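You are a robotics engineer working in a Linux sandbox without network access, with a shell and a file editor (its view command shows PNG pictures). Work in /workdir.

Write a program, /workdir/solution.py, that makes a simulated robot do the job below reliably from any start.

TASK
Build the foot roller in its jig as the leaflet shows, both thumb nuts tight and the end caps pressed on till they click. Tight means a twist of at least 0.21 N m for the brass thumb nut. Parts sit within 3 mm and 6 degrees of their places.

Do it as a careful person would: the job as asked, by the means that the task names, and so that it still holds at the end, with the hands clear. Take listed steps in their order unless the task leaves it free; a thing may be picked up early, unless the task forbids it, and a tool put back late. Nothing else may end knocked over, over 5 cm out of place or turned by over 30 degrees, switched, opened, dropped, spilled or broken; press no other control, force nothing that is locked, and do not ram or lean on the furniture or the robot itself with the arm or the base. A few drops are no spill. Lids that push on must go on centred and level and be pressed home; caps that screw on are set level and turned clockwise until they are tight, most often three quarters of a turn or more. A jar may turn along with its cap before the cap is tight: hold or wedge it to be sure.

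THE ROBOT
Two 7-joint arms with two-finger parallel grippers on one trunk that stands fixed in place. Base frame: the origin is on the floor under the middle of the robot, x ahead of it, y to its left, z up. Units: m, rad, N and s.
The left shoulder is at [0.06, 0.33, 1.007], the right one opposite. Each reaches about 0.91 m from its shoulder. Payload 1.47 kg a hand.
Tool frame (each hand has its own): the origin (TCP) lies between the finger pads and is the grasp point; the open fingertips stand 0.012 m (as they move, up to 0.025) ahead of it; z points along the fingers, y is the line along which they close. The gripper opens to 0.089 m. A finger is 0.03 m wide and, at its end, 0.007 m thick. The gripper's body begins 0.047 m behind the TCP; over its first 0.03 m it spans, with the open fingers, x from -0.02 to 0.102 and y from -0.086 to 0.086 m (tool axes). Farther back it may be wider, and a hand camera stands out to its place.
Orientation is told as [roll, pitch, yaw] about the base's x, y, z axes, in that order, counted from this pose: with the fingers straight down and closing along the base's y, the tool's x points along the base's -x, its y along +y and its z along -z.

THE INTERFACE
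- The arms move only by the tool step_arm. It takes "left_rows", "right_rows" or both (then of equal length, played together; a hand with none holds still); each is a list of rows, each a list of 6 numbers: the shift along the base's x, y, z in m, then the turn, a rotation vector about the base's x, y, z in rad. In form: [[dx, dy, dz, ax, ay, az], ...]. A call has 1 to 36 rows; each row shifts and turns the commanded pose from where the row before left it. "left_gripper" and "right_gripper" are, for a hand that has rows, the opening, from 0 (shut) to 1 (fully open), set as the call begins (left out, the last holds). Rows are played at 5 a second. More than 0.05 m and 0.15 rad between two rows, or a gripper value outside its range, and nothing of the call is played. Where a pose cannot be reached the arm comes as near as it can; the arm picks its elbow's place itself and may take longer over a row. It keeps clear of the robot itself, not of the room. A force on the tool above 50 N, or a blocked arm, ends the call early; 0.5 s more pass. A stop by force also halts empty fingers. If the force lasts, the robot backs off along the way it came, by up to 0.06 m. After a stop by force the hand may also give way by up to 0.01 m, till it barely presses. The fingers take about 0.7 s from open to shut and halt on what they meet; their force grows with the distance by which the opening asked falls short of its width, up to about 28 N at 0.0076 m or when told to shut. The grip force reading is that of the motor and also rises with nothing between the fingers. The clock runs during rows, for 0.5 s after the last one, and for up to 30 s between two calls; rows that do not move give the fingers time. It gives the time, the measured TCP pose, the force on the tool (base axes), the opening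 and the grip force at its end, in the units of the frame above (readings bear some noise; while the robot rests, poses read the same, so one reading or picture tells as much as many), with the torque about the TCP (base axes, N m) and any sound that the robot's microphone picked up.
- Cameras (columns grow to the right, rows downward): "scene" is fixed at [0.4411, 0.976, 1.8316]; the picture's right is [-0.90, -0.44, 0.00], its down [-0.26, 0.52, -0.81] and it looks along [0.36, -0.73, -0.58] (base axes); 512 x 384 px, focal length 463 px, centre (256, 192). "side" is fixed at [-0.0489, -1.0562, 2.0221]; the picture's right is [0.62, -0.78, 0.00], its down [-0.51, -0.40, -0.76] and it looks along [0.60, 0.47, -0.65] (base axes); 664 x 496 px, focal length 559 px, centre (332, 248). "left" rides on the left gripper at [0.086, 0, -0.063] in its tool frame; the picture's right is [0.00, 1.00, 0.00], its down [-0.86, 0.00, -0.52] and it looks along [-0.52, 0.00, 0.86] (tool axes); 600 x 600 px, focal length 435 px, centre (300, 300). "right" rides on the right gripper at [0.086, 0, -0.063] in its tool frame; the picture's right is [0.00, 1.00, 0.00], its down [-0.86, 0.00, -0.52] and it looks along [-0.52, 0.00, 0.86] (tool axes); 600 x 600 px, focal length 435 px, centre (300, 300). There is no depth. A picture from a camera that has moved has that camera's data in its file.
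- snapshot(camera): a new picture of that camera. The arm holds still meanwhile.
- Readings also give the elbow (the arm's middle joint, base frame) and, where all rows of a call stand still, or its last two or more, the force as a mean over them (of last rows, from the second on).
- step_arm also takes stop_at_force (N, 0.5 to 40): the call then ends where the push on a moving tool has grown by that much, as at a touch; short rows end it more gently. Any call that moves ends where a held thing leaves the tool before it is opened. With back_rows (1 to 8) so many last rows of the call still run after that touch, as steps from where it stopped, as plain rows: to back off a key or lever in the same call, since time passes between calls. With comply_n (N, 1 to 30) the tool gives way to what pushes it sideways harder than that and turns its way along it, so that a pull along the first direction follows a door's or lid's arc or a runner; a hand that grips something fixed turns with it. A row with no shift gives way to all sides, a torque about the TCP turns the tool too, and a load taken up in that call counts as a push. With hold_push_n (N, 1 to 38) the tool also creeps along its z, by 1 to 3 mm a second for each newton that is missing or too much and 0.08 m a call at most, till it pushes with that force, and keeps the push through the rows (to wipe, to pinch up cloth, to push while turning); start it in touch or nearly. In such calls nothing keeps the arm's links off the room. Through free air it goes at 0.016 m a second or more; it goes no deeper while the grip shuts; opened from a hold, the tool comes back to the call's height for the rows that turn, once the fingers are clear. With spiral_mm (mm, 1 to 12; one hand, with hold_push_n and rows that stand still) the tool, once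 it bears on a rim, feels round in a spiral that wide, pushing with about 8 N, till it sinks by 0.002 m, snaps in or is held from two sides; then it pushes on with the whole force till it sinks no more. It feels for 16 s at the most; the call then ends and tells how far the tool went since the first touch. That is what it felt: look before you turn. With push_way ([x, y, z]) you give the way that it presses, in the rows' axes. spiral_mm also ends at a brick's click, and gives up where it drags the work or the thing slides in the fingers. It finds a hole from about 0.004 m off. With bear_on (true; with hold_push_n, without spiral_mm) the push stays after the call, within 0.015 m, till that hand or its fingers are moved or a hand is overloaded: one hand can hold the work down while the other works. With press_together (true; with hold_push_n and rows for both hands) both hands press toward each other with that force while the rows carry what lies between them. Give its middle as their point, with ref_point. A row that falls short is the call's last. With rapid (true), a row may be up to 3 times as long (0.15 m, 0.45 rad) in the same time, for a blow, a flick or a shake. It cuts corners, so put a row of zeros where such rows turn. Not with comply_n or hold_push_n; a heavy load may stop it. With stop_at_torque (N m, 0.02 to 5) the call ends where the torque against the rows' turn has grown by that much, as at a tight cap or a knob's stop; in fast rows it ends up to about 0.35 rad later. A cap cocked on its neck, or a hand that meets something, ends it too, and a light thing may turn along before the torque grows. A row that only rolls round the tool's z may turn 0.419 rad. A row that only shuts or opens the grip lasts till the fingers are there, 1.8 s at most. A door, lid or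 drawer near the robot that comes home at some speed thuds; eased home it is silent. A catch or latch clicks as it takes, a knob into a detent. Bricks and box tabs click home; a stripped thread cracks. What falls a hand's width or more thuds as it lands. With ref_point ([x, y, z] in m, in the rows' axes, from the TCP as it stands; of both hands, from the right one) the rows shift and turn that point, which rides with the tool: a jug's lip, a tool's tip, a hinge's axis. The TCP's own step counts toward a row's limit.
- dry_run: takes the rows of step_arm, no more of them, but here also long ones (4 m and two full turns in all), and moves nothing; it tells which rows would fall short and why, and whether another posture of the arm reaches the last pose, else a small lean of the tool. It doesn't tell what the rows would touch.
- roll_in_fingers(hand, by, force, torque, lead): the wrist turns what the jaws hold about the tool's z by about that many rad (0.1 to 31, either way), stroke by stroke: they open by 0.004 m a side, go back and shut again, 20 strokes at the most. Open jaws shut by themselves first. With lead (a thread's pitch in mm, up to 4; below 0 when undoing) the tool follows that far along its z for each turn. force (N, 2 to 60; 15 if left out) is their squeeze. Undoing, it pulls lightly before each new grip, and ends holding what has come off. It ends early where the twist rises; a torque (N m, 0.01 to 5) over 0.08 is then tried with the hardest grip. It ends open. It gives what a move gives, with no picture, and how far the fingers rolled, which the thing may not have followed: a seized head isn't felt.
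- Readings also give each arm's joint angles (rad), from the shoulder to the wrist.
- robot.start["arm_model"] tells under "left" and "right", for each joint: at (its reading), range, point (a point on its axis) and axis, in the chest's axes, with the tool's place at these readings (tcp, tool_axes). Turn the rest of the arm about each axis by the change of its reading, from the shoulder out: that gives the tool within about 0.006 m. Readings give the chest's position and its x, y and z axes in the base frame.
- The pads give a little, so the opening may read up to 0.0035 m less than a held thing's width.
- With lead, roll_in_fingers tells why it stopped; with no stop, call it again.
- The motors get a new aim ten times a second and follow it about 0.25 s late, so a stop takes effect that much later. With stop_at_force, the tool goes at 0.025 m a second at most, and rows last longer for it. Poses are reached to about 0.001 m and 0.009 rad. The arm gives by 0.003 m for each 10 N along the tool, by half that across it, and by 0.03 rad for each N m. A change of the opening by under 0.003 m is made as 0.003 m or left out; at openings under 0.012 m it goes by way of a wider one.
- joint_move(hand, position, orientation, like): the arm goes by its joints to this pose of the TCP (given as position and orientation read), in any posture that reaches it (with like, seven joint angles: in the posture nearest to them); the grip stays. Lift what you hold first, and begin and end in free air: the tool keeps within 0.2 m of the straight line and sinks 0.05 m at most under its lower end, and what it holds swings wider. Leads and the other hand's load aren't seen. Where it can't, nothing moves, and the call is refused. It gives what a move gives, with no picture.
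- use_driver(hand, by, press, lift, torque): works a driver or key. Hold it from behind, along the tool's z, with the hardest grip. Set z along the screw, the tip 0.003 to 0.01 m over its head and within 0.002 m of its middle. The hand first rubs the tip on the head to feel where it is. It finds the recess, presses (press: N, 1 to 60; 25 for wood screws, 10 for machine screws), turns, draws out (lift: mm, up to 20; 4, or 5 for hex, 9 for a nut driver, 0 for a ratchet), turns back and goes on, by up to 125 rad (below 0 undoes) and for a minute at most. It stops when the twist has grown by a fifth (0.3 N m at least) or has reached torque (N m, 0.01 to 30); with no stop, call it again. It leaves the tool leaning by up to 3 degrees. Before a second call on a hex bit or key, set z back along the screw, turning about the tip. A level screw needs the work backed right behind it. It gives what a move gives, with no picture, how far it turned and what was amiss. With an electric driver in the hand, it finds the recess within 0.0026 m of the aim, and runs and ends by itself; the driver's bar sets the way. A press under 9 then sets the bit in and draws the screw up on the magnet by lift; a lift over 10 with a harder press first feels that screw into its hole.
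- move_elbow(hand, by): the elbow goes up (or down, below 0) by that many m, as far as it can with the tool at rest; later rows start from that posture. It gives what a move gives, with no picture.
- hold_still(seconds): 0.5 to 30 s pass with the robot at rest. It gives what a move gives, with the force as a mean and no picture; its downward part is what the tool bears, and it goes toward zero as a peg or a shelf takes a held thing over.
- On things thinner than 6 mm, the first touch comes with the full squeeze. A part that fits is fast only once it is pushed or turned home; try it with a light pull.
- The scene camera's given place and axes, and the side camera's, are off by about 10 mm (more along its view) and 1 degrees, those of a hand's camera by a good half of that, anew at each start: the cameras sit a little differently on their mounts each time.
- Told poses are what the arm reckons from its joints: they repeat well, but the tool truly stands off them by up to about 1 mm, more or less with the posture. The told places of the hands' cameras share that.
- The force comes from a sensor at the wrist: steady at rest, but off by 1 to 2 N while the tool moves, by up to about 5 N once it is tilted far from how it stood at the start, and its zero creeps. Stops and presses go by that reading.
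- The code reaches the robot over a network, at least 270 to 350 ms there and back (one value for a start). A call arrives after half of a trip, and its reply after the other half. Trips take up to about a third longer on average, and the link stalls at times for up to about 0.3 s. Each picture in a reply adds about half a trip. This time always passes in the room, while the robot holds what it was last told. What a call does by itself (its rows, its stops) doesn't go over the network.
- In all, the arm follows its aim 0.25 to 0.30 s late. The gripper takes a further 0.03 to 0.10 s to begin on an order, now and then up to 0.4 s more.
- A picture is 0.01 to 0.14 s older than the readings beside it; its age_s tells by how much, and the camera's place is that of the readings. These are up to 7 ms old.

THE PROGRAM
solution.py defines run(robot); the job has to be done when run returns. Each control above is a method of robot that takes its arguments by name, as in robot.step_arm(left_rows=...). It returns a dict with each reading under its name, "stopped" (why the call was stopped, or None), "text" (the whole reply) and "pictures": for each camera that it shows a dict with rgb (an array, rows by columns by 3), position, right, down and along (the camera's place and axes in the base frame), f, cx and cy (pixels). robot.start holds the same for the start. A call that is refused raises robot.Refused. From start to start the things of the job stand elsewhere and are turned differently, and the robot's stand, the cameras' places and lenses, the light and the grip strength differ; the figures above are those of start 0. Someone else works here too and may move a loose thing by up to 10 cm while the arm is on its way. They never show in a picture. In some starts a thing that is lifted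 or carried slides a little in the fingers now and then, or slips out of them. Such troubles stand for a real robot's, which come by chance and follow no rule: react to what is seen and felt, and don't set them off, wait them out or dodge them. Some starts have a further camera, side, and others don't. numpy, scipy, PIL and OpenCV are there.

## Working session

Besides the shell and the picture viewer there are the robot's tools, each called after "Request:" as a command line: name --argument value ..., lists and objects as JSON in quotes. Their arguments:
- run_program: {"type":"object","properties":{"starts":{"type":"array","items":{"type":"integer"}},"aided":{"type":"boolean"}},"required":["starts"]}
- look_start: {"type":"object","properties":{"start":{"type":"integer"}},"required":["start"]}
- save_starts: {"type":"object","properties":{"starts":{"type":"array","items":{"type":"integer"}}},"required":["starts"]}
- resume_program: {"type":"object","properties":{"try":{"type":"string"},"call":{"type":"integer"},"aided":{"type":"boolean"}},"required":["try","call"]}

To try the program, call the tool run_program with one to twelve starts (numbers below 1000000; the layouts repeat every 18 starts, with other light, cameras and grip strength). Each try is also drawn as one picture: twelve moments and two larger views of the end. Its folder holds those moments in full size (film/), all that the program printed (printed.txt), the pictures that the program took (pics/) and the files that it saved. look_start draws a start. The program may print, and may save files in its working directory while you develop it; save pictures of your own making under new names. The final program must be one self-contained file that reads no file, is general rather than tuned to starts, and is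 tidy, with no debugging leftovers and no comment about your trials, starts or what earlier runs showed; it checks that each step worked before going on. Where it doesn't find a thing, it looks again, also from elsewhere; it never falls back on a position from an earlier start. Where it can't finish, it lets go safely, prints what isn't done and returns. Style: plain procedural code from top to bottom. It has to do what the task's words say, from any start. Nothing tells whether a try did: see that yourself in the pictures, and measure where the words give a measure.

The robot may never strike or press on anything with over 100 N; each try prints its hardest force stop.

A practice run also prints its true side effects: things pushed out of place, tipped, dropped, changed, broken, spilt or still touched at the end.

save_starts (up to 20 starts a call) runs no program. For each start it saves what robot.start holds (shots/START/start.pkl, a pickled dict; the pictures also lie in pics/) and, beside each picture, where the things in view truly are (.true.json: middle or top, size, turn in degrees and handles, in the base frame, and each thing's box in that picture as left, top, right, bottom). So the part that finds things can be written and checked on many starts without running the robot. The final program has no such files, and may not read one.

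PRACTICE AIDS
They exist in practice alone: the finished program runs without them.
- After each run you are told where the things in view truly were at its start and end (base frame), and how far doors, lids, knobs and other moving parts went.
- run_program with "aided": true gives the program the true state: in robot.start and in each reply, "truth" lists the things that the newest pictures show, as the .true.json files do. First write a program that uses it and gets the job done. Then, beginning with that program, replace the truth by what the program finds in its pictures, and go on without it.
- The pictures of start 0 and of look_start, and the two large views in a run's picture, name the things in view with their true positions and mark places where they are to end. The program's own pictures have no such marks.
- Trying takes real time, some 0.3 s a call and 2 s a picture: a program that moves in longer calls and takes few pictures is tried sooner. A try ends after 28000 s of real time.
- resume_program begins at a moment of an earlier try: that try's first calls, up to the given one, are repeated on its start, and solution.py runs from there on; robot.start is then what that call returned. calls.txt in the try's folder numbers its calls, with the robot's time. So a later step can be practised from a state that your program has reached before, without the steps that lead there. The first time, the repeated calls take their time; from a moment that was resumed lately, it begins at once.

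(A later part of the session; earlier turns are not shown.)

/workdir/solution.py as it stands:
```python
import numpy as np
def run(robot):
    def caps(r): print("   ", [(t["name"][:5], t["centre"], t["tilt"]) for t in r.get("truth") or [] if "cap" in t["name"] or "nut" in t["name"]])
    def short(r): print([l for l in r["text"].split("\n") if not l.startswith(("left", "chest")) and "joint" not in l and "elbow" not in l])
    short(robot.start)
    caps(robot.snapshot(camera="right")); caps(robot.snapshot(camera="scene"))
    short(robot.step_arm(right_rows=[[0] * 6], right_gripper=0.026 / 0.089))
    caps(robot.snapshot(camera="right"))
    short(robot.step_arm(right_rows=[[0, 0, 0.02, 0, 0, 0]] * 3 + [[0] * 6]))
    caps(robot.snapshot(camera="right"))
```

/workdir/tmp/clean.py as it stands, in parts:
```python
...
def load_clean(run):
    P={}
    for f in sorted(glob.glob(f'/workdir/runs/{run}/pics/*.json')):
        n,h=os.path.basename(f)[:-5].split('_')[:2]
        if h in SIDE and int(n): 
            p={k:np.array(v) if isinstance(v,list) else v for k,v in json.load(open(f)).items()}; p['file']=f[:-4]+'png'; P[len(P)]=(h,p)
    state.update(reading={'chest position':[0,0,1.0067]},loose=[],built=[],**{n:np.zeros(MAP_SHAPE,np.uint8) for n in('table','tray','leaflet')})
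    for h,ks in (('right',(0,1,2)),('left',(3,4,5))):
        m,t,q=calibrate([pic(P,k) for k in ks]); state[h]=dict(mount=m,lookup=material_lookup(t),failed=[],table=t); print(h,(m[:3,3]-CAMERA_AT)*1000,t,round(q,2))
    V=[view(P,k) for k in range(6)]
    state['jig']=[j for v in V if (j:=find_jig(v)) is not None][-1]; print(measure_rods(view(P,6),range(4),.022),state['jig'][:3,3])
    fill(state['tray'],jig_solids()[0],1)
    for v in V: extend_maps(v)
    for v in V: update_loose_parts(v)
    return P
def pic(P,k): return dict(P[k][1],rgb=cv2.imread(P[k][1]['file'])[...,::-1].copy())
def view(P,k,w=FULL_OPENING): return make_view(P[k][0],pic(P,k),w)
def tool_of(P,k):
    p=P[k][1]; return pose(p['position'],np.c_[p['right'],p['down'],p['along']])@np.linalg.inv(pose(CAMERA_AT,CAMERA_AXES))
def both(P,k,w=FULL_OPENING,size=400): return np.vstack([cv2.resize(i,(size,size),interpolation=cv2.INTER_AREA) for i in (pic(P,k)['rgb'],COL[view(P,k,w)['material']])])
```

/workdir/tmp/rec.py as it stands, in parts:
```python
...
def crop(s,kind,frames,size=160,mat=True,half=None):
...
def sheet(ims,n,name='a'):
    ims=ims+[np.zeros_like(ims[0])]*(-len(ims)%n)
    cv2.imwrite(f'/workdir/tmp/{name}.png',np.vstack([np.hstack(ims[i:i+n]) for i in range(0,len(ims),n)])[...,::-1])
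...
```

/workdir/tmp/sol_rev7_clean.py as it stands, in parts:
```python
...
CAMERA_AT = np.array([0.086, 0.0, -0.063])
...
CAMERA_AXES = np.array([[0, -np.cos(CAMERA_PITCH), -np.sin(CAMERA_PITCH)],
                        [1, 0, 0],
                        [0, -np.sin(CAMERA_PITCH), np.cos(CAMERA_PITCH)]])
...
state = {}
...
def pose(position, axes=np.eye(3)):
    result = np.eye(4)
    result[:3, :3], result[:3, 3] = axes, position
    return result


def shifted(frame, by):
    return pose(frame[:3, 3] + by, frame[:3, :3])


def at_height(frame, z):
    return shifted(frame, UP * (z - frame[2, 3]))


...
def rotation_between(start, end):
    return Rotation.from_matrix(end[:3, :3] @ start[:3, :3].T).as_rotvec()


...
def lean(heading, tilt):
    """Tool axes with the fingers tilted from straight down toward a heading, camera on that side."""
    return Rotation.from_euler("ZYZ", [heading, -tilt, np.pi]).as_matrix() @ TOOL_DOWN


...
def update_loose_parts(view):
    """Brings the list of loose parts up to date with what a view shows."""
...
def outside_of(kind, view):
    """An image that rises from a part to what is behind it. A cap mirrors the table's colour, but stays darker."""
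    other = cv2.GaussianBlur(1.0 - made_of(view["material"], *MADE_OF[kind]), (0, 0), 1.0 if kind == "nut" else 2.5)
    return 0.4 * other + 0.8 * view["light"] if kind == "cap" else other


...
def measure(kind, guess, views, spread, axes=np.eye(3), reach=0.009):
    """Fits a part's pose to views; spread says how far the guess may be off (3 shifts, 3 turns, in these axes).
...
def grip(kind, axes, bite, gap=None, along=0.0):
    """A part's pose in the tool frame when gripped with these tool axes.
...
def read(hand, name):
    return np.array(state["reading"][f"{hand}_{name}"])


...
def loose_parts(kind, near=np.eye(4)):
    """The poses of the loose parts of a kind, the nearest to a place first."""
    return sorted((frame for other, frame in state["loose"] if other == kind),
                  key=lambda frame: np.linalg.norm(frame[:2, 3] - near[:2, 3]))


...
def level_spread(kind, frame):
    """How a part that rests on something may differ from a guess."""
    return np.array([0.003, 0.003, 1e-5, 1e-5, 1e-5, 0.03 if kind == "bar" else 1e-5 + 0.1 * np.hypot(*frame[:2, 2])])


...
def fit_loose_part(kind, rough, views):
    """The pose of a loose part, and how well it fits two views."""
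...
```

Request:
resume_program --try "023_start144" --call 822 --aided true

```text
start 144: the program ran to its end; ended at 1653 s after 6 calls; force stops 0; side effects: none; picture: runs/024_start144/film.png
truly, at the start (base frame, m): ribbed roller middle [0.648, 0.2, 0.768], turned -81.0 degrees; studded roller middle [0.734, 0.142, 0.768], turned -81.0 degrees; studded roller middle [0.678, -0.541, 0.768], turned -90.0 degrees; ribbed roller middle [0.682, -0.01, 0.768], turned -81.0 degrees; studded roller middle [0.678, -0.399, 0.768], turned -90.0 degrees; jade roller middle [0.628, 0.129, 0.768], turned -135.0 degrees; jade roller middle [0.764, 0.068, 0.768], turned -168.0 degrees; studded roller middle [0.678, -0.612, 0.768], turned -90.0 degrees; ribbed roller middle [0.705, 0.201, 0.768], turned 94.0 degrees; studded roller middle [0.678, -0.47, 0.768], turned -90.0 degrees; studded roller middle [0.671, 0.06, 0.768], turned -81.0 degrees; ribbed roller middle [0.757, 0.002, 0.768], turned -81.0 degrees; side bar middle [0.76, -0.505, 0.757], turned -90.0 degrees; brass thumb nut middle [0.608, -0.399, 0.758], turned 90.0 degrees; black end cap middle [0.587, -0.522, 0.757], turned 134.0 degrees; brass thumb nut middle [0.608, -0.47, 0.758], turned 90.0 degrees
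truly, at the end (base frame, m): ribbed roller middle [0.729, -0.269, 0.863], turned -81.0 degrees; studded roller middle [0.729, -0.178, 0.863], turned -63.0 degrees; studded roller middle [0.729, -0.269, 0.825], turned -82.0 degrees; ribbed roller middle [0.729, -0.132, 0.787], turned -97.0 degrees; studded roller middle [0.729, -0.178, 0.787], turned 38.0 degrees; jade roller middle [0.73, -0.224, 0.825], turned -125.0 degrees; jade roller middle [0.729, -0.178, 0.825], turned -147.0 degrees; studded roller middle [0.73, -0.224, 0.863], turned -18.0 degrees; ribbed roller middle [0.729, -0.132, 0.863], turned 48.0 degrees; studded roller middle [0.73, -0.224, 0.787], turned 24.0 degrees; studded roller middle [0.729, -0.132, 0.825], turned -60.0 degrees; ribbed roller middle [0.729, -0.27, 0.787], turned -67.0 degrees; side bar middle [0.729, -0.201, 0.893], turned -90.0 degrees; brass thumb nut middle [0.729, -0.132, 0.91], turned -176.0 degrees; black end cap middle [0.748, -0.17, 0.91], turned 45.0 degrees; brass thumb nut middle [0.729, -0.27, 0.91], turned 96.0 degrees
['time_s: 1647.8', 'right_position: [0.7376, -0.1748, 0.9405]', 'right_orientation: [-0.002, 0.323, -2.882]', 'right_force: [0.4, 0.5, 0.7]', 'right_wrist_torque: [-0.07, 0.02, -0.04]', 'right_width: 0.018', 'right_gripper_force: 27.9', "stopped in row 18 (right hand): the force on the tool changed by as much as was asked; the commanded pose now lies on the row's line, as far along as the tool got"]
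    [('brass', [0.729, -0.132, 0.91], 0), ('black', [0.734, -0.175, 0.917], 13), ('brass', [0.729, -0.27, 0.91], 0)]
    [('brass', [0.729, -0.132, 0.91], 0), ('black', [0.734, -0.175, 0.917], 13), ('brass', [0.729, -0.27, 0.91], 0)]
['time_s: 1650.1', 'right_position: [0.7377, -0.1746, 0.9405]', 'right_orientation: [-0.002, 0.323, -2.882]', 'right_force: [0.1, 0.6, 0.0]', 'right_mean force: [-0.03, 0.62, 0.15]', 'right_wrist_torque: [-0.06, -0.02, -0.05]', 'right_width: 0.0258', 'right_gripper_force: 0.0']
    [('brass', [0.729, -0.132, 0.91], 0), ('black', [0.748, -0.17, 0.91], 127), ('brass', [0.729, -0.27, 0.91], 0)]
['time_s: 1652.3', 'right_position: [0.7372, -0.1752, 1.0007]', 'right_orientation: [-0.002, 0.323, -2.882]', 'right_force: [-0.1, 0.7, 0.0]', 'right_wrist_torque: [-0.08, -0.03, -0.06]', 'right_width: 0.0258', 'right_gripper_force: 0.0']
    [('brass', [0.729, -0.132, 0.91], 0), ('black', [0.748, -0.17, 0.91], 127), ('brass', [0.729, -0.27, 0.91], 0)]
```

```bash
cd /workdir/tmp; cp sol_rev7_clean.py ../solution.py; python - <<'E'
s=open('clean.py').read()
s=s.replace("sorted(glob.glob(f'/workdir/runs/{run}/pics/*.json'))","sorted(glob.glob(f'/workdir/runs/{run}/pics/*.json'),key=lambda f:int(os.path.basename(f).split('_')[0]))")
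s=s.replace("p['file']=f[:-4]+'png';","p['file']=f[:-4]+'png'; p['n']=int(n);")
s=s.replace("failed=[],table=t);","failed=[],table=t); state[h]['tool from camera']=np.linalg.inv(pose(CAMERA_AT+TOLD[h],CAMERA_AXES));")
s=s.replace("range(4),.022)","range(4),state['jig'],.022)")
s=s.replace("@np.linalg.inv(pose(CAMERA_AT,CAMERA_AXES))\n","@state[P[k][0]]['tool from camera']\n")
s+="TOLD={'left':np.array([-.75,.87,-.67])/1000,'right':np.array([1.1,.28,-1.07])/1000}\ndef idx(P,n): return next(k for k in P if P[k][1]['n']==n)\n"
open('clean.py','w').write(s)
E
cat > t44.py <<'E'
from clean import *
P=load_clean('023_start144'); a,b=idx(P,882),idx(P,885); va,vb=view(P,a,.018),view(P,b,.018); Ta,Tb=tool_of(P,a),tool_of(P,b)
held=grip('cap',lean(0,.55),.02,.0025); G=at_height(Ta@held,.757)
G2,s=measure('cap',G,[va],level_spread('cap',G),reach=.006); print((G2-G)[:3,3]*1000,s)
held=np.linalg.inv(Ta)@G2; E=Tb@held; ax=Tb[:3,:3]
_,s0=measure('cap',E,[vb],np.full(6,1e-6),ax,.0025); S,s1=measure('cap',E,[vb],np.array([0.003, 1e-5, 0.003, 1e-5, 0.05, 1e-5]),ax)
print(s0,s1,(S-E)[:3,3]@ax*1000,rotation_between(E,S)@ax)
ims=[]
for k,v,F in ((a,va,[G,G2]),(b,vb,[E,S])):
    p=pic(P,k); p['rgb']=(255*(p['rgb']/255)**.6).astype(np.uint8)
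    ims.append(np.vstack([crop(dict(view=v,pic=p),'cap',F,330,mat=False,half=70),crop(dict(view=v,pic=p),'cap',F,330,half=70)[330:]]))
    o=outside_of('cap',v); o=np.dstack([cv2.normalize(o,None,0,255,cv2.NORM_MINMAX).astype(np.uint8)]*3)
    ims.append(np.vstack([crop(dict(view=v,pic=p),'cap',F,330,half=70)[:330],crop(dict(view=v,pic=dict(rgb=o)),'cap',F,330,half=70)[:330]]))
sheet(ims,4)
E
python t44.py
```

```text
right [-2.463 -1.398  3.332] [117. 140. 120.] 0.74
left [  6.781  -3.609 -12.267] [143. 171. 150.] 0.98
True [ 0.731 -0.2    0.001]
[-0.158  0.095 -0.004] 0.9120091872440469
0.9747301361616205 0.9954615732245359 [ 0.362 -0.004 -0.32 ] [-0.    -0.013  0.   ]
```

View /workdir/tmp/a.png

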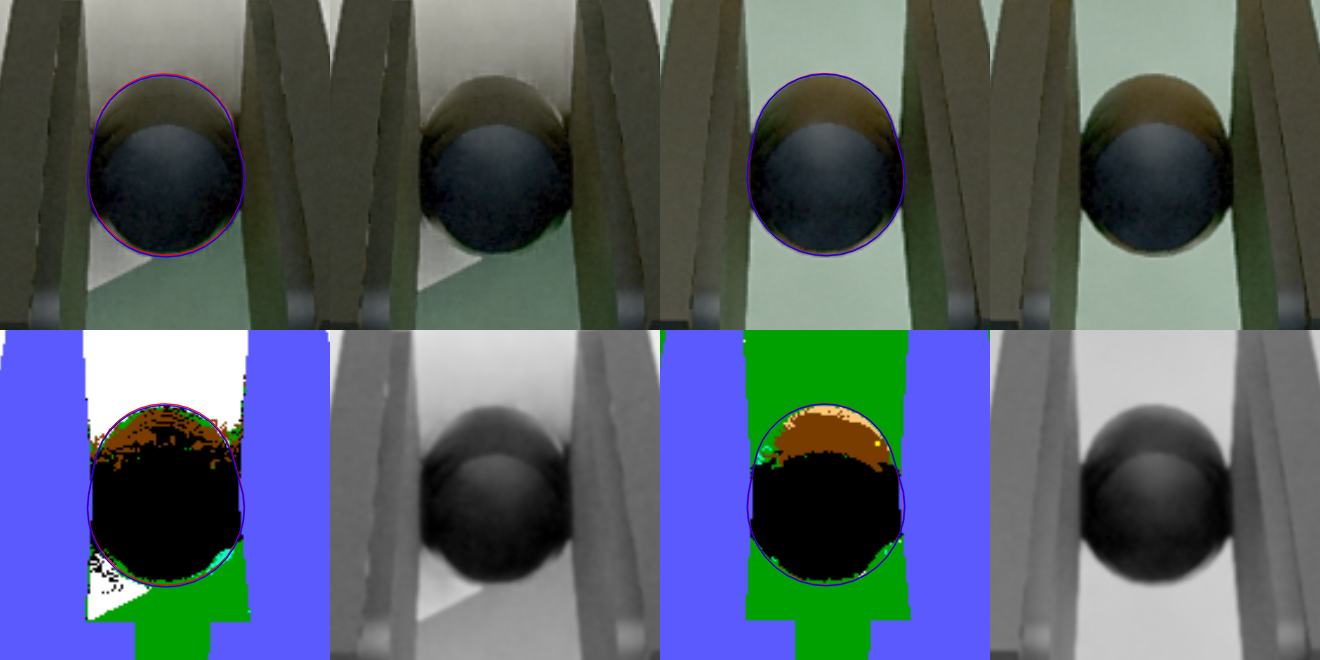

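```bash
cd /workdir/tmp; cat > t45.py <<'E'
from clean import *
P=load_clean('023_start144')
for n in (869,873,878,882,885): T=tool_of(P,idx(P,n)); print(n,T[:3,3].round(4),'tilt %.3f'%np.arccos(-T[2,2]),T[:3,1])
V=[view(P,idx(P,n),.036) for n in (869,873)]
for v in V: update_loose_parts(v)
for F in loose_parts('cap'):
    G,s=fit_loose_part('cap',F,V); print(F[:3,3],G[:3,3],G[:3,2],s)
    S,s=measure('cap',G,[view(P,idx(P,878),.034)],level_spread('cap',G)); print(S[:3,3],s)
a,b=idx(P,882),idx(P,885); va,vb=view(P,a,.018),view(P,b,.018); Ta,Tb=tool_of(P,a),tool_of(P,b)
rng=np.random.default_rng(0)
for i in range(25):
    held=grip('cap',lean(0,.55),.02,.0025); G=at_height(shifted(Ta,rng.normal(0,.0003,3))@held,.757)
    G2,s=measure('cap',G,[va],level_spread('cap',G),reach=.006)
    held=np.linalg.inv(Ta)@G2; E=shifted(Tb,rng.normal(0,.0004,3))@held; ax=Tb[:3,:3]
    _,s0=measure('cap',E,[vb],np.full(6,1e-6),ax,.0025); S,s1=measure('cap',E,[vb],np.array([0.003, 1e-5, 0.003, 1e-5, 0.05, 1e-5]),ax)
    print((G2-G)[:2,3]*1000,'%.2f %.2f %.2f'%(s,s0,s1),(S-E)[:3,3]@ax*1000,(rotation_between(E,S)@ax)[1].round(3))
E
python t45.py
```

```text
right [-2.463 -1.398  3.332] [117. 140. 120.] 0.74
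left [  6.781  -3.609 -12.267] [143. 171. 150.] 0.98
True [ 0.731 -0.2    0.001]
869 [ 0.524 -0.436  0.849] tilt 0.541 [-0.341 -0.94   0.001]
873 [ 0.483 -0.549  0.85 ] tilt 0.541 [-0.341 -0.94   0.002]
878 [ 0.585 -0.521  0.83 ] tilt 0.553 [-0.449 -0.894  0.004]
882 [ 0.585 -0.521  0.78 ] tilt 0.553 [-0.449 -0.894  0.004]
885 [ 0.65  -0.198  0.971] tilt 0.547 [ 0.256 -0.967  0.003]
[ 0.589 -0.522  0.757] [ 0.588 -0.522  0.757] [-0.  0.  1.] 0.987131388113837
[ 0.588 -0.522  0.757] 0.9958431513282002
[ 0.598 -0.617  0.757] [ 0.598 -0.618  0.757] [-0.  0.  1.] 0.49396158833273784
[ 0.599 -0.618  0.757] 0.9923266291034233
[-0.196  0.135] 0.91 0.96 0.95 [-3.551 -0.022  2.658] 0.123
[-0.549 -0.189] 0.91 0.89 0.97 [-0.915 -0.016  1.279] 0.045
[0.539 0.16 ] 0.91 0.95 0.95 [-1.619 -0.016  1.487] 0.066
[-0.281 -0.218] 0.91 0.84 0.90 [-6.673 -0.031  4.405] 0.224
[-0.429  0.067] 0.91 0.95 0.99 [-0.508 -0.013  0.837] 0.025
[0.145 0.158] 0.91 0.96 0.98 [ 0.51  -0.    -0.631] -0.027
[0.038 0.134] 0.91 0.83 0.83 [-8.933 -0.036  6.301] 0.301
[-0.562 -0.139] 0.91 0.88 0.91 [ 6.702  0.032 -4.828] -0.198
[-0.698 -0.299] 0.91 0.88 0.97 [ 2.407  0.009 -1.192] -0.07
[ 0.228 -0.024] 0.91 0.85 0.84 [-7.602 -0.034  5.253] 0.278
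[-0.027  0.446] 0.91 0.97 0.99 [ 2.884  0.015 -2.089] -0.086
[-0.633 -0.301] 0.91 0.74 0.99 [ 4.283  0.02  -2.18 ] -0.115
[-0.459  0.28 ] 0.91 0.83 0.97 [-1.099 -0.017  1.612] 0.045
[-0.173 -0.506] 0.91 0.99 0.99 [-0.31  -0.013  0.305] 0.024
[ 0.225 -0.094] 0.91 0.89 0.89 [-7.2   -0.032  5.091] 0.234
[-0.072 -0.377] 0.91 0.93 0.99 [ 2.664  0.014 -1.569] -0.085
[-0.206  0.27 ] 0.91 0.85 0.99 [ 5.018  0.026 -3.103] -0.143
[-0.109  0.417] 0.91 0.83 0.95 [-1.775 -0.017  2.044] 0.071
[ 0.517 -0.021] 0.91 0.99 0.99 [-0.341 -0.009  0.202] 0.007
[-0.366  0.322] 0.91 0.95 0.99 [ 3.27   0.02  -2.743] -0.118
[-0.394 -0.158] 0.91 0.90 0.98 [ 2.372  0.007 -1.314] -0.057
[0.269 0.017] 0.91 0.87 0.93 [-4.653 -0.026  4.009] 0.181
[-0.266 -0.302] 0.91 0.89 0.94 [ 5.039  0.028 -4.301] -0.167
[ 0.551 -0.273] 0.91 0.96 0.98 [ 1.605  0.008 -1.417] -0.061
[-0.254  0.203] 0.91 0.94 0.92 [-4.785 -0.026  3.833] 0.165
```

```bash
cd /workdir && wc -l src/*.py && cat src/h_job.py
```

```text
  136 src/a_base.py
   86 src/b_cam.py
   28 src/c_col.py
  163 src/d_see.py
  128 src/e_fit.py
  176 src/f_plan.py
  171 src/g_arm.py
  464 src/h_job.py
   85 src/z_dev.py
 1437 total


# ---------------------------------------------------------------- looking round

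def survey_pictures(hand, shift):
    set_opening(hand, FULL_OPENING)
    pictures = []
    for y in SURVEY_Y[hand]:
        travel(hand, pose(np.add([0.57, y, 1.08], shift), lean(0, CAMERA_PITCH)))
        pictures.append(take_picture(hand))
    return pictures


def first_survey():
    """Calibrates both hand cameras, finds the jig and its rods, and maps what lies on the table."""
    views = []
    for shift in SURVEY_SHIFTS:
        qualities = []
        for hand in SURVEY_Y:
            pictures = survey_pictures(hand, shift)
            mount, table, quality = calibrate(pictures)
            if quality > state[hand]["quality"]:
                state[hand].update(mount=mount, lookup=material_lookup(table), quality=quality)
            views += [(hand, picture) for picture in pictures]
            qualities.append(state[hand]["quality"])
        jigs = [jig for hand, picture in views if (jig := find_jig(make_view(hand, picture, FULL_OPENING))) is not None]
        if jigs and min(qualities) > 0.5 and find_rods(jigs[-1]):
            break
    else:
        raise RuntimeError("the jig was not found")
    fill(state["tray"], jig_solids()[0], 1)
    views = [make_view(hand, picture, FULL_OPENING) for hand, picture in views]
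    for view in views:
        extend_maps(view)
    for view in views:
        update_loose_parts(view)


def find_rods(rough_jig):
    """Measures the bare frame from close by. Returns whether its rods were seen."""
    hand = "right"
    for back in (0.09, 0.12):
        travel(hand, pose(rough_jig[:3, 3] + [-back, 0, VIEW_Z], lean(0, CAMERA_PITCH)))
        if measure_rods(look(hand), range(4), rough_jig, 0.022):
            state["bare jig"] = state["jig"]
            return True
    return False


def search(kind, wanted):
    """Looks over the table from more places till that many loose parts of a kind are known."""
    for shift in SURVEY_SHIFTS:
        for hand in SURVEY_Y:
            if len(loose_parts(kind)) < wanted:
                for picture in survey_pictures(hand, shift):
                    update_loose_parts(make_view(hand, picture, FULL_OPENING))
    return len(loose_parts(kind)) >= wanted


def loose_parts(kind, near=np.eye(4)):
    """The poses of the loose parts of a kind, the nearest to a place first."""
    return sorted((frame for other, frame in state["loose"] if other == kind),
                  key=lambda frame: np.linalg.norm(frame[:2, 3] - near[:2, 3]))


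def forget(frame):
    state["loose"] = [entry for entry in state["loose"] if entry[1] is not frame]


def level_spread(kind, frame):
    """How a part that rests on something may differ from a guess."""
    return np.array([0.003, 0.003, 1e-5, 1e-5, 1e-5, 0.03 if kind == "bar" else 1e-5 + 0.1 * np.hypot(*frame[:2, 2])])


def fit_roller(kind, rough, views):
    """The pose of a roller that may stand, lean or lie, and how well it fits two views."""
    place = np.r_[rough[:2, 3], TRAY_Z + SIZE[kind][1] - 0.003]
    postures = [np.eye(3)] + [turn(UP * k * np.pi / 6) @ turn([0, np.pi / 2, 0]) for k in range(6)]
    fits = [measure(kind, pose(place, axes), views, np.repeat([0.004, 0.15], 3)) for axes in postures]
    frame, score = max(fits, key=lambda fit: fit[1] + 0.06 * abs(fit[0][2, 2]))
    axis = frame[:3, 2]
    if 0.14 < abs(axis[2]) < np.cos(0.14):
        return frame, score
    flat_axis = unit(axis * (UP if abs(axis[2]) > 0.5 else 1 - UP))
    flat = resting(kind, frame[:3, 3], Rotation.align_vectors([flat_axis], [axis])[0].as_matrix() @ frame[:3, :3])
    if frame[2, 3] > flat[2, 3] + 0.0065:  # It rests on something else.
        flat = at_height(flat, frame[2, 3])
    return measure(kind, flat, views, level_spread(kind, flat), reach=0.004)[0], score


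def fit_resting(kind, rough, views, axes):
    """The pose of a part that rests with about these axes, as the mean over two views, and how well it fits."""
    guess = resting(kind, rough[:3, 3], axes)
    (one, other), scores = zip(*(measure(kind, guess, [view], level_spread(kind, guess)) for view in views))
    bore = 0 if kind == "bar" else bore_evidence(kind, one, views[0]) + bore_evidence(kind, other, views[1])
    middle = pose((one[:3, 3] + other[:3, 3]) / 2, turn(rotation_between(one, other) / 2) @ one[:3, :3])
    return middle, (sum(scores) + bore) / 2


def fit_loose_part(kind, rough, views):
    """The pose of a loose part, and how well it fits two views."""
    if kind in ROLLERS:
        return fit_roller(kind, rough, views)
    if kind == "bar":
        postures = [turn(UP * angle) @ rough[:3, :3] for angle in (0, np.pi)]
    else:
        postures = [np.eye(3), UPSIDE_DOWN[:3, :3]]
        postures += [turn(UP * k * np.pi / 6) @ turn([0, tilt, 0]) for tilt in LYING_TILTS[kind] for k in range(12)]
    fits = [fit_resting(kind, rough, views, axes) for axes in postures]
    return max(fits, key=lambda fit: fit[1] + 0.04 * fit[0][2, 2] ** 3)


def examine(kind, rough, goal, back, swerve):
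    """Looks at a loose part from two sides, at a small one from closer by. Returns its pose, or None."""
    plan = plan_move(kind, rough, goal)
    hand = plan[0] if plan else "left" if rough[1, 3] > 0 else "right"
    heading = bearing(hand, rough[:3, 3]) + swerve
    z, aside = (CLOSE_VIEW_Z, 0.06) if kind in LYING_TILTS else (VIEW_Z, 0.1)
    views = []
    for side in (1, -1):
        place = np.r_[rough[:2, 3], z] + turn(UP * heading) @ [-back, side * aside, 0]
        viewpoint = pose(np.maximum(place, [0.4, -1, 0]), lean(heading, CAMERA_PITCH))
        room = headroom(hand_points("cap", 0.07), viewpoint[None], height_maps()[1])[0]
        travel(hand, shifted(viewpoint, UP * max(0.02 - room, 0)))
        views.append(look(hand))
        update_loose_parts(views[-1])
    nearby = [frame for frame in loose_parts(kind, rough) if np.linalg.norm(frame[:2, 3] - rough[:2, 3]) < 0.04]
    spotted = (nearby + [rough])[0]
    forget(spotted)
    frame, score = fit_loose_part(kind, spotted, views)
    if score < (0.4 if nearby else 0.7):
        return None
    state["loose"].append((kind, frame))
    return frame


def is_in_place(hand, kind, rod, z):
    """Looks from the front whether the near half of a part's top shows at its seat."""
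    radius, half_height = SIZE[kind]
    middle = seat(kind, rod, z)[:3, 3]
    top = middle + np.vstack([ring(share * radius, rise * half_height)[11:26]
                              for share, rise in ((0.6, 1), (0.75, 1), (0.9, 0.7))])
    for back in (0.17, 0.21):
        travel(hand, pose(np.r_[middle[:2], VIEW_Z] - [back, 0, 0], lean(0, 0.8)))
        view = look(hand)
        if sample(made_of(view["material"], *MADE_OF[kind]).astype(float), pixels_of(view, top)).mean() > 0.6:
            return True
    return False


# ---------------------------------------------------------------- picking and placing

def pick_up(hand, kind, frame, held):
    """Grips a loose part and notes its pose in the tool frame. Returns False with an empty hand."""
    opening = 2 * SIZE[kind][0] + PICK_SPARE
    target = best_pose(hand, kind, frame, held, height_maps(frame), PICK_SPARE)
    set_opening(hand, opening)
    if not travel(hand, shifted(target, 0.05 * UP)):
        return False
    seen, score = measure(kind, frame, [look(hand)], level_spread(kind, frame))
    if score < 0.4 or np.linalg.norm(seen[:3, 3] - frame[:3, 3]) > 0.006:
        return False
    target = seen @ np.linalg.inv(frame) @ target
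    if glide(hand, shifted(target, 0.048 * UP)):
        lower(hand, target[2, 3], 0.004, 5)
    if is_at(hand, target, 0.003):
        set_opening(hand, 0)
        if holds(hand, kind):
            gripped = at_height(tool(hand) @ held, seen[2, 3])
            if abs(seen[2, 2]) > 0.85:  # A lying part shows end on, which tells little.
                gripped, _ = measure(kind, gripped, [look(hand)], level_spread(kind, seen), reach=0.006)
            forget(frame)
            state["held"] = np.linalg.inv(tool(hand)) @ gripped
            return True
        set_opening(hand, opening)
    state[hand]["failed"].append(target)
    return False


def let_go(hand):
    """Lowers what the hand holds till it touches, and opens the fingers."""
    lower(hand, TABLE_Z, 0.002, 3)
    set_opening(hand, read(hand, "width") + PLACE_SPARE)


def lay_down(hand, kind, place):
    """Sets the held part down gently, at that place or another free one."""
    heights = height_maps()
    places = [place] + resting_places(kind, heights)
    for frame in places + [shifted(frame, 0.012 * UP) for frame in places]:
        target = best_pose(hand, kind, frame, state["held"], heights, PLACE_SPARE)
        if target is not None and carry(hand, kind, shifted(target, 0.02 * UP), [target]):
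            let_go(hand)
            state["loose"].append((kind, tool(hand) @ state["held"]))
        if not holds(hand, kind):
            return
    raise RuntimeError(f"there is no place to lay the {NAMES[kind]} down")


def inspect(hand, kind, target):
    """Measures the rods and the held part from beside the place where it goes. Returns success."""
    ahead = unit(np.cross(UP, target[:3, 1]))
    if kind == "bar":
        beside = raised(target, max(TIP_Z) + 0.05)
        camera = beside @ pose(CAMERA_AT, CAMERA_AXES)
        centre = camera[:3, 3] + camera[:3, 2] * (max(TIP_Z) - camera[2, 3]) / camera[2, 2]
        beside = shifted(beside, ahead * ((state["jig"][:3, 3] - centre) @ ahead - 0.02) - [0.065, 0, 0])
    else:
        beside = shifted(raised(target, max(TIP_Z) + 0.03), -0.08 * ahead)
    if not carry(hand, kind, beside, [at_height(target, beside[2, 3]), target]):
        return False
    view = look(hand)
    if view["camera"][2, 2] < -0.6:
        measure_rods(view, bare_rods(), state["bare jig"], 0.004)
    expected, axes = tool(hand) @ state["held"], tool(hand)[:3, :3]
    _, score_if_still = measure(kind, expected, [view], np.full(6, 1e-6), axes, 0.0025)
    slid, score = measure(kind, expected, [view], np.array([0.003, 1e-5, 0.003, 1e-5, 0.05, 1e-5]), axes)
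    if score > max(score_if_still + 0.15, 0.45) and np.linalg.norm(slid[:3, 3] - expected[:3, 3]) < SIZE[kind][0]:
        state["held"] = np.linalg.inv(tool(hand)) @ slid
        return True
    return score_if_still > 0.35


def bare_rods():
    covered = [rod for kind, rod, _ in state["built"] if kind in ("nut", "cap")]
    return [rod for rod in range(4) if rod not in covered]


def feel_down(hand, kind, target, offsets):
    """Lowers the held part along its rod, trying again a little aside where it catches.

    A roller that jams well on its rod is let loose for a moment, to straighten itself.
    Returns whether the part went down there, in the fingers or out of them.
    """
    over_tip = shifted(target, UP * (max(TIP_Z) + 0.01 - (RELEASE_Z[kind] - SIZE[kind][1])))
    deepest = target[2, 3] - (0.003 if kind in ROLLERS else 0.008)
    if not (glide(hand, at_height(target, aim(hand)[2, 3]), over_tip) or travel(hand, over_tip)):
        return False
    for offset in offsets:
        if any(offset):
            free = aim(hand)[2, 3] + 0.003
            glide(hand, at_height(aim(hand), free), at_height(shifted(target, offset), free))
        if holds(hand, kind):
            lower(hand, deepest, 0.002 if kind in ROLLERS else 0.0015, 7 if kind == "bar" else 4)
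        short = tool(hand)[2, 3] - target[2, 3]
        if not holds(hand, kind) or -0.0065 < short < 0.0025 and is_at(hand, shifted(target, short * UP)):
            return True
    if kind in ROLLERS and short < 0.018:
        for spare in (PLACE_SPARE, -PLACE_SPARE):
            set_opening(hand, 2 * SIZE[kind][0] + spare)
    glide(hand, at_height(aim(hand), over_tip[2, 3]))
    return not holds(hand, kind)


def put_on(hand, kind, rod, z):
    """Puts the held part on its rod and lets go. Returns whether it did."""
    heights = height_maps()
    target = best_pose(hand, kind, seat(kind, rod, RELEASE_Z[kind]), state["held"], heights, PLACE_SPARE)
    for offsets in (SEARCH_OFFSETS[:7], SEARCH_OFFSETS):
        if target is None or not inspect(hand, kind, target):
            return False
        target = best_pose(hand, kind, seat(kind, rod, RELEASE_Z[kind]), state["held"], heights, PLACE_SPARE, target)
        if target is not None and feel_down(hand, kind, target, offsets):
            break
    else:
        return False
    if kind in ROLLERS and holds(hand, kind):
        deeper = np.array(line(aim(hand), shifted(target, UP * (z - RELEASE_Z[kind])), 0.002))
        free = np.cumprod(np.isfinite(crowding(kind, deeper, heights, PLACE_SPARE))).sum()
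        if free > 2:
            lower(hand, deeper[free - 2, 2, 3], 0.004, 4)
    set_opening(hand, 2 * SIZE[kind][0] + PLACE_SPARE)
    return True


def bring(kind, rod, z, attempt):
    """One go at getting a part of a kind onto a rod. Returns the hand that put it there, or None."""
    goal = seat(kind, rod, RELEASE_Z[kind])
    choices = loose_parts(kind, goal)
    frame = examine(kind, choices[attempt // 3 % len(choices)], goal, *VIEWPOINTS[attempt % 3])
    plan = None if frame is None else plan_move(kind, frame, goal)
    if plan is None:
        return None
    hand, held, resting_place = plan
    if not pick_up(hand, kind, frame, held):
        return None
    if resting_place is None and put_on(hand, kind, rod, z):
        return hand
    if holds(hand, kind):
        lay_down(hand, kind, frame if resting_place is None else resting_place)
    return None


# ---------------------------------------------------------------- nuts and caps

def working_pose(hand, point, contact, swing):
    """The easiest leaning pose with a point of the hand (tool frame) at a place, free to swing about it."""
    options = [pose(point, lean(bearing(hand, point) + aside, tilt)) @ pose(-np.array(contact))
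               for tilt in (0.55, 0.66, 0.8) for aside in (0, 0.2, -0.2)]
    costs = [max(strain(hand, swung(option, point, angle)) for angle in (-swing, swing)) + 20 * (1 + option[2, 2])
             for option in options]
    if not np.isfinite(min(costs)):
        raise RuntimeError("a rod is out of reach")
    return options[np.argmin(costs)]


def swing_to(hand, middle, axis, angle, **options):
    """Swings the hand about a nut to an angle from the middle of its stroke. Returns whether it was stopped."""
    start = rotation_between(middle, aim(hand))[2]
    angles = np.linspace(start, angle, int(abs(angle - start) / 0.145) + 2)[1:]
    return follow(hand, [swung(middle, axis, between) for between in angles], **options)


def torque_about(hand, axis):
    return (read(hand, "wrist_torque") + np.cross(tool(hand)[:3, 3] - axis, read(hand, "force")))[2]


def resting_torque(hand, axis):
    torques = []
    for _ in range(6):
        follow(hand, [aim(hand)])
        torques.append(torque_about(hand, axis))
    return np.mean(torques)


def final_twist(hand, axis):
    """Turns the nut on in small steps. Returns the greatest torque that it bore.

    The sensor's zero drifts as the hand turns, so it is read with open fingers before and after.
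    """
    zero = resting_torque(hand, axis)
    set_opening(hand, 0)
    torques = [zero] * 3
    while len(torques) < 45 and np.mean(torques[-3:]) < zero + WANTED_TORQUE:
        follow(hand, [swung(aim(hand), axis, -0.025)])
        torques.append(torque_about(hand, axis))
    set_opening(hand, NUT_OPENING)
    zeros = np.linspace(zero, resting_torque(hand, axis), len(torques))
    return np.convolve(torques - zeros, np.full(3, 1 / 3), "valid").max()


def tighten(hand, rod):
    """Turns a nut clockwise, stroke by stroke, till it is tight. Returns False if it is not on its rod."""
    axis = seat("nut", rod, BAR_TOP_Z + 0.0015)[:3, 3]
    middle = working_pose(hand, axis, [-0.0147, 0, fingertip_z(2 * SIZE["nut"][0])], STROKE)
    end = swung(middle, axis, -STROKE)
    if travel(hand, shifted(end, 0.03 * UP)):
        lower(hand, end[2, 3], 0.003, 5)
    if not is_at(hand, end, 0.003):
        return False
    turned, drifts, allowed, resists = 0, [], 0.15, False
    for _ in range(40):
        zero_at_end = read(hand, "wrist_torque")[2]
        swing_to(hand, middle, axis, STROKE)
        if not resists:
            drifts.append(zero_at_end - read(hand, "wrist_torque")[2])
        elif final_twist(hand, axis) > LEAST_TORQUE:
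            break
        else:
            allowed = min(allowed + 0.04, 0.27)
            turned += STROKE - rotation_between(middle, tool(hand))[2]
            swing_to(hand, middle, axis, STROKE)
        set_opening(hand, 0)
        if not holds(hand, "nut"):
            set_opening(hand, NUT_OPENING)
            return False
        drift = float(np.clip(np.mean(drifts), 0, 0.15))
        stopped = swing_to(hand, middle, axis, -STROKE, stop_at_torque=allowed + drift)
        turned += STROKE - rotation_between(middle, tool(hand))[2]
        loaded = torque_about(hand, axis)
        set_opening(hand, NUT_OPENING)
        resists = stopped or loaded - torque_about(hand, axis) > 0.12
    else:
        raise RuntimeError("a thumb nut does not get tight")
    if turned < 25:
        raise RuntimeError("a thumb nut jams before it reaches the bar")
    return True


def press_cap(hand, rod):
    """Presses a cap straight down with the shut fingertips till it clicks. Returns False if it is not on its rod."""
    top = seat("cap", rod, RELEASE_Z["cap"] + SIZE["cap"][1])[:3, 3]
    target = working_pose(hand, top, [-0.0135, 0, fingertip_z(0)], 0)
    go_upright(hand, raised(aim(hand), CLEAR_Z))
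    set_opening(hand, 0)
    for _ in range(3):
        if not travel(hand, shifted(target, 0.01 * UP)):
            raise RuntimeError("an end cap is out of reach")
        unloaded, force = read(hand, "force"), np.zeros(3)
        lower(hand, target[2, 3] - 0.01, 0.0015, 3)
        if abs(tool(hand)[2, 3] - target[2, 3]) > 0.0045:
            return False
        for _ in range(35):
            if state["clicks"] or force[2] > 41:
                break
            follow(hand, [shifted(aim(hand), np.r_[0.0001 * force[:2], -0.0018])])
            force = read(hand, "force") - unloaded
        glide(hand, at_height(aim(hand), target[2, 3]), shifted(target, 0.01 * UP))
        if state["clicks"]:
            return True
    raise RuntimeError("an end cap does not click")


# ---------------------------------------------------------------- the job

def still_needed(kind):
    return KIT[kind] - sum(other == kind for other, _, _ in state["built"])


def build_in(kind, rod, z):
    """Gets a part onto its rod, fixes it there if it is a nut or a cap, and makes sure of it."""
    for hand in SIDE:
        state[hand]["failed"] = []
    for attempt in range(12):
        if not search(kind, still_needed(kind)) and not loose_parts(kind):
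            raise RuntimeError(f"no loose {NAMES[kind]} is found")
        state["clicks"] = 0
        hand = bring(kind, rod, z, attempt)
        if hand is None:
            continue
        if kind == "nut":
            is_done = tighten(hand, rod)
        elif kind == "cap":
            is_done = press_cap(hand, rod)
        else:
            is_done = is_in_place(hand, kind, rod, z)
        if is_done:
            state["built"].append((kind, rod, z))
            return
        if not search(kind, still_needed(kind)):
            raise RuntimeError(f"the {NAMES[kind]} does not sit in its place")
    raise RuntimeError(f"the {NAMES[kind]} cannot be put on")


def build():
    first_survey()
    for level, layer in enumerate(LAYERS):
        for rod, kind in enumerate(layer):
            build_in(kind, rod, BASE_Z + (2 * level + 1) * SIZE[kind][1])
        state["to do"].pop(0)
    for kind, rod in (("bar", 0), ("nut", 0), ("nut", 3), ("cap", 1), ("cap", 2)):
        build_in(kind, rod, RELEASE_Z[kind])
        state["to do"].pop(0)


def run(robot):
    state.clear()
    state.update({"robot": robot, "reading": dict(robot.start), "clicks": 0, "loose": [], "built": []})
    state.update({name: np.zeros(MAP_SHAPE, np.uint8) for name in ("table", "tray", "leaflet")})
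    for hand in SIDE:
        tcp = apply(np.linalg.inv(told_camera(robot.start["pictures"][hand])), read(hand, "position"))
        state[hand] = {"aim": tool(hand), "tool from camera": pose(tcp, CAMERA_AXES.T), "failed": [], "quality": -1}
    state["to do"] = ["first layer of rollers", "second layer of rollers", "third layer of rollers", "side bar",
                      "left thumb nut", "right thumb nut", "left end cap", "right end cap"]
    try:
        build()
        print("The foot roller is built.")
    except (RuntimeError, robot.Refused) as trouble:
        print(f"Stopped because {trouble}. Not done: {', '.join(state['to do'])}.")
    for hand in SIDE:
        if any(holds(hand, kind) for kind in KIT) and read(hand, "gripper_force") > 10:
            let_go(hand)
    for hand in SIDE:
        park(hand)
```

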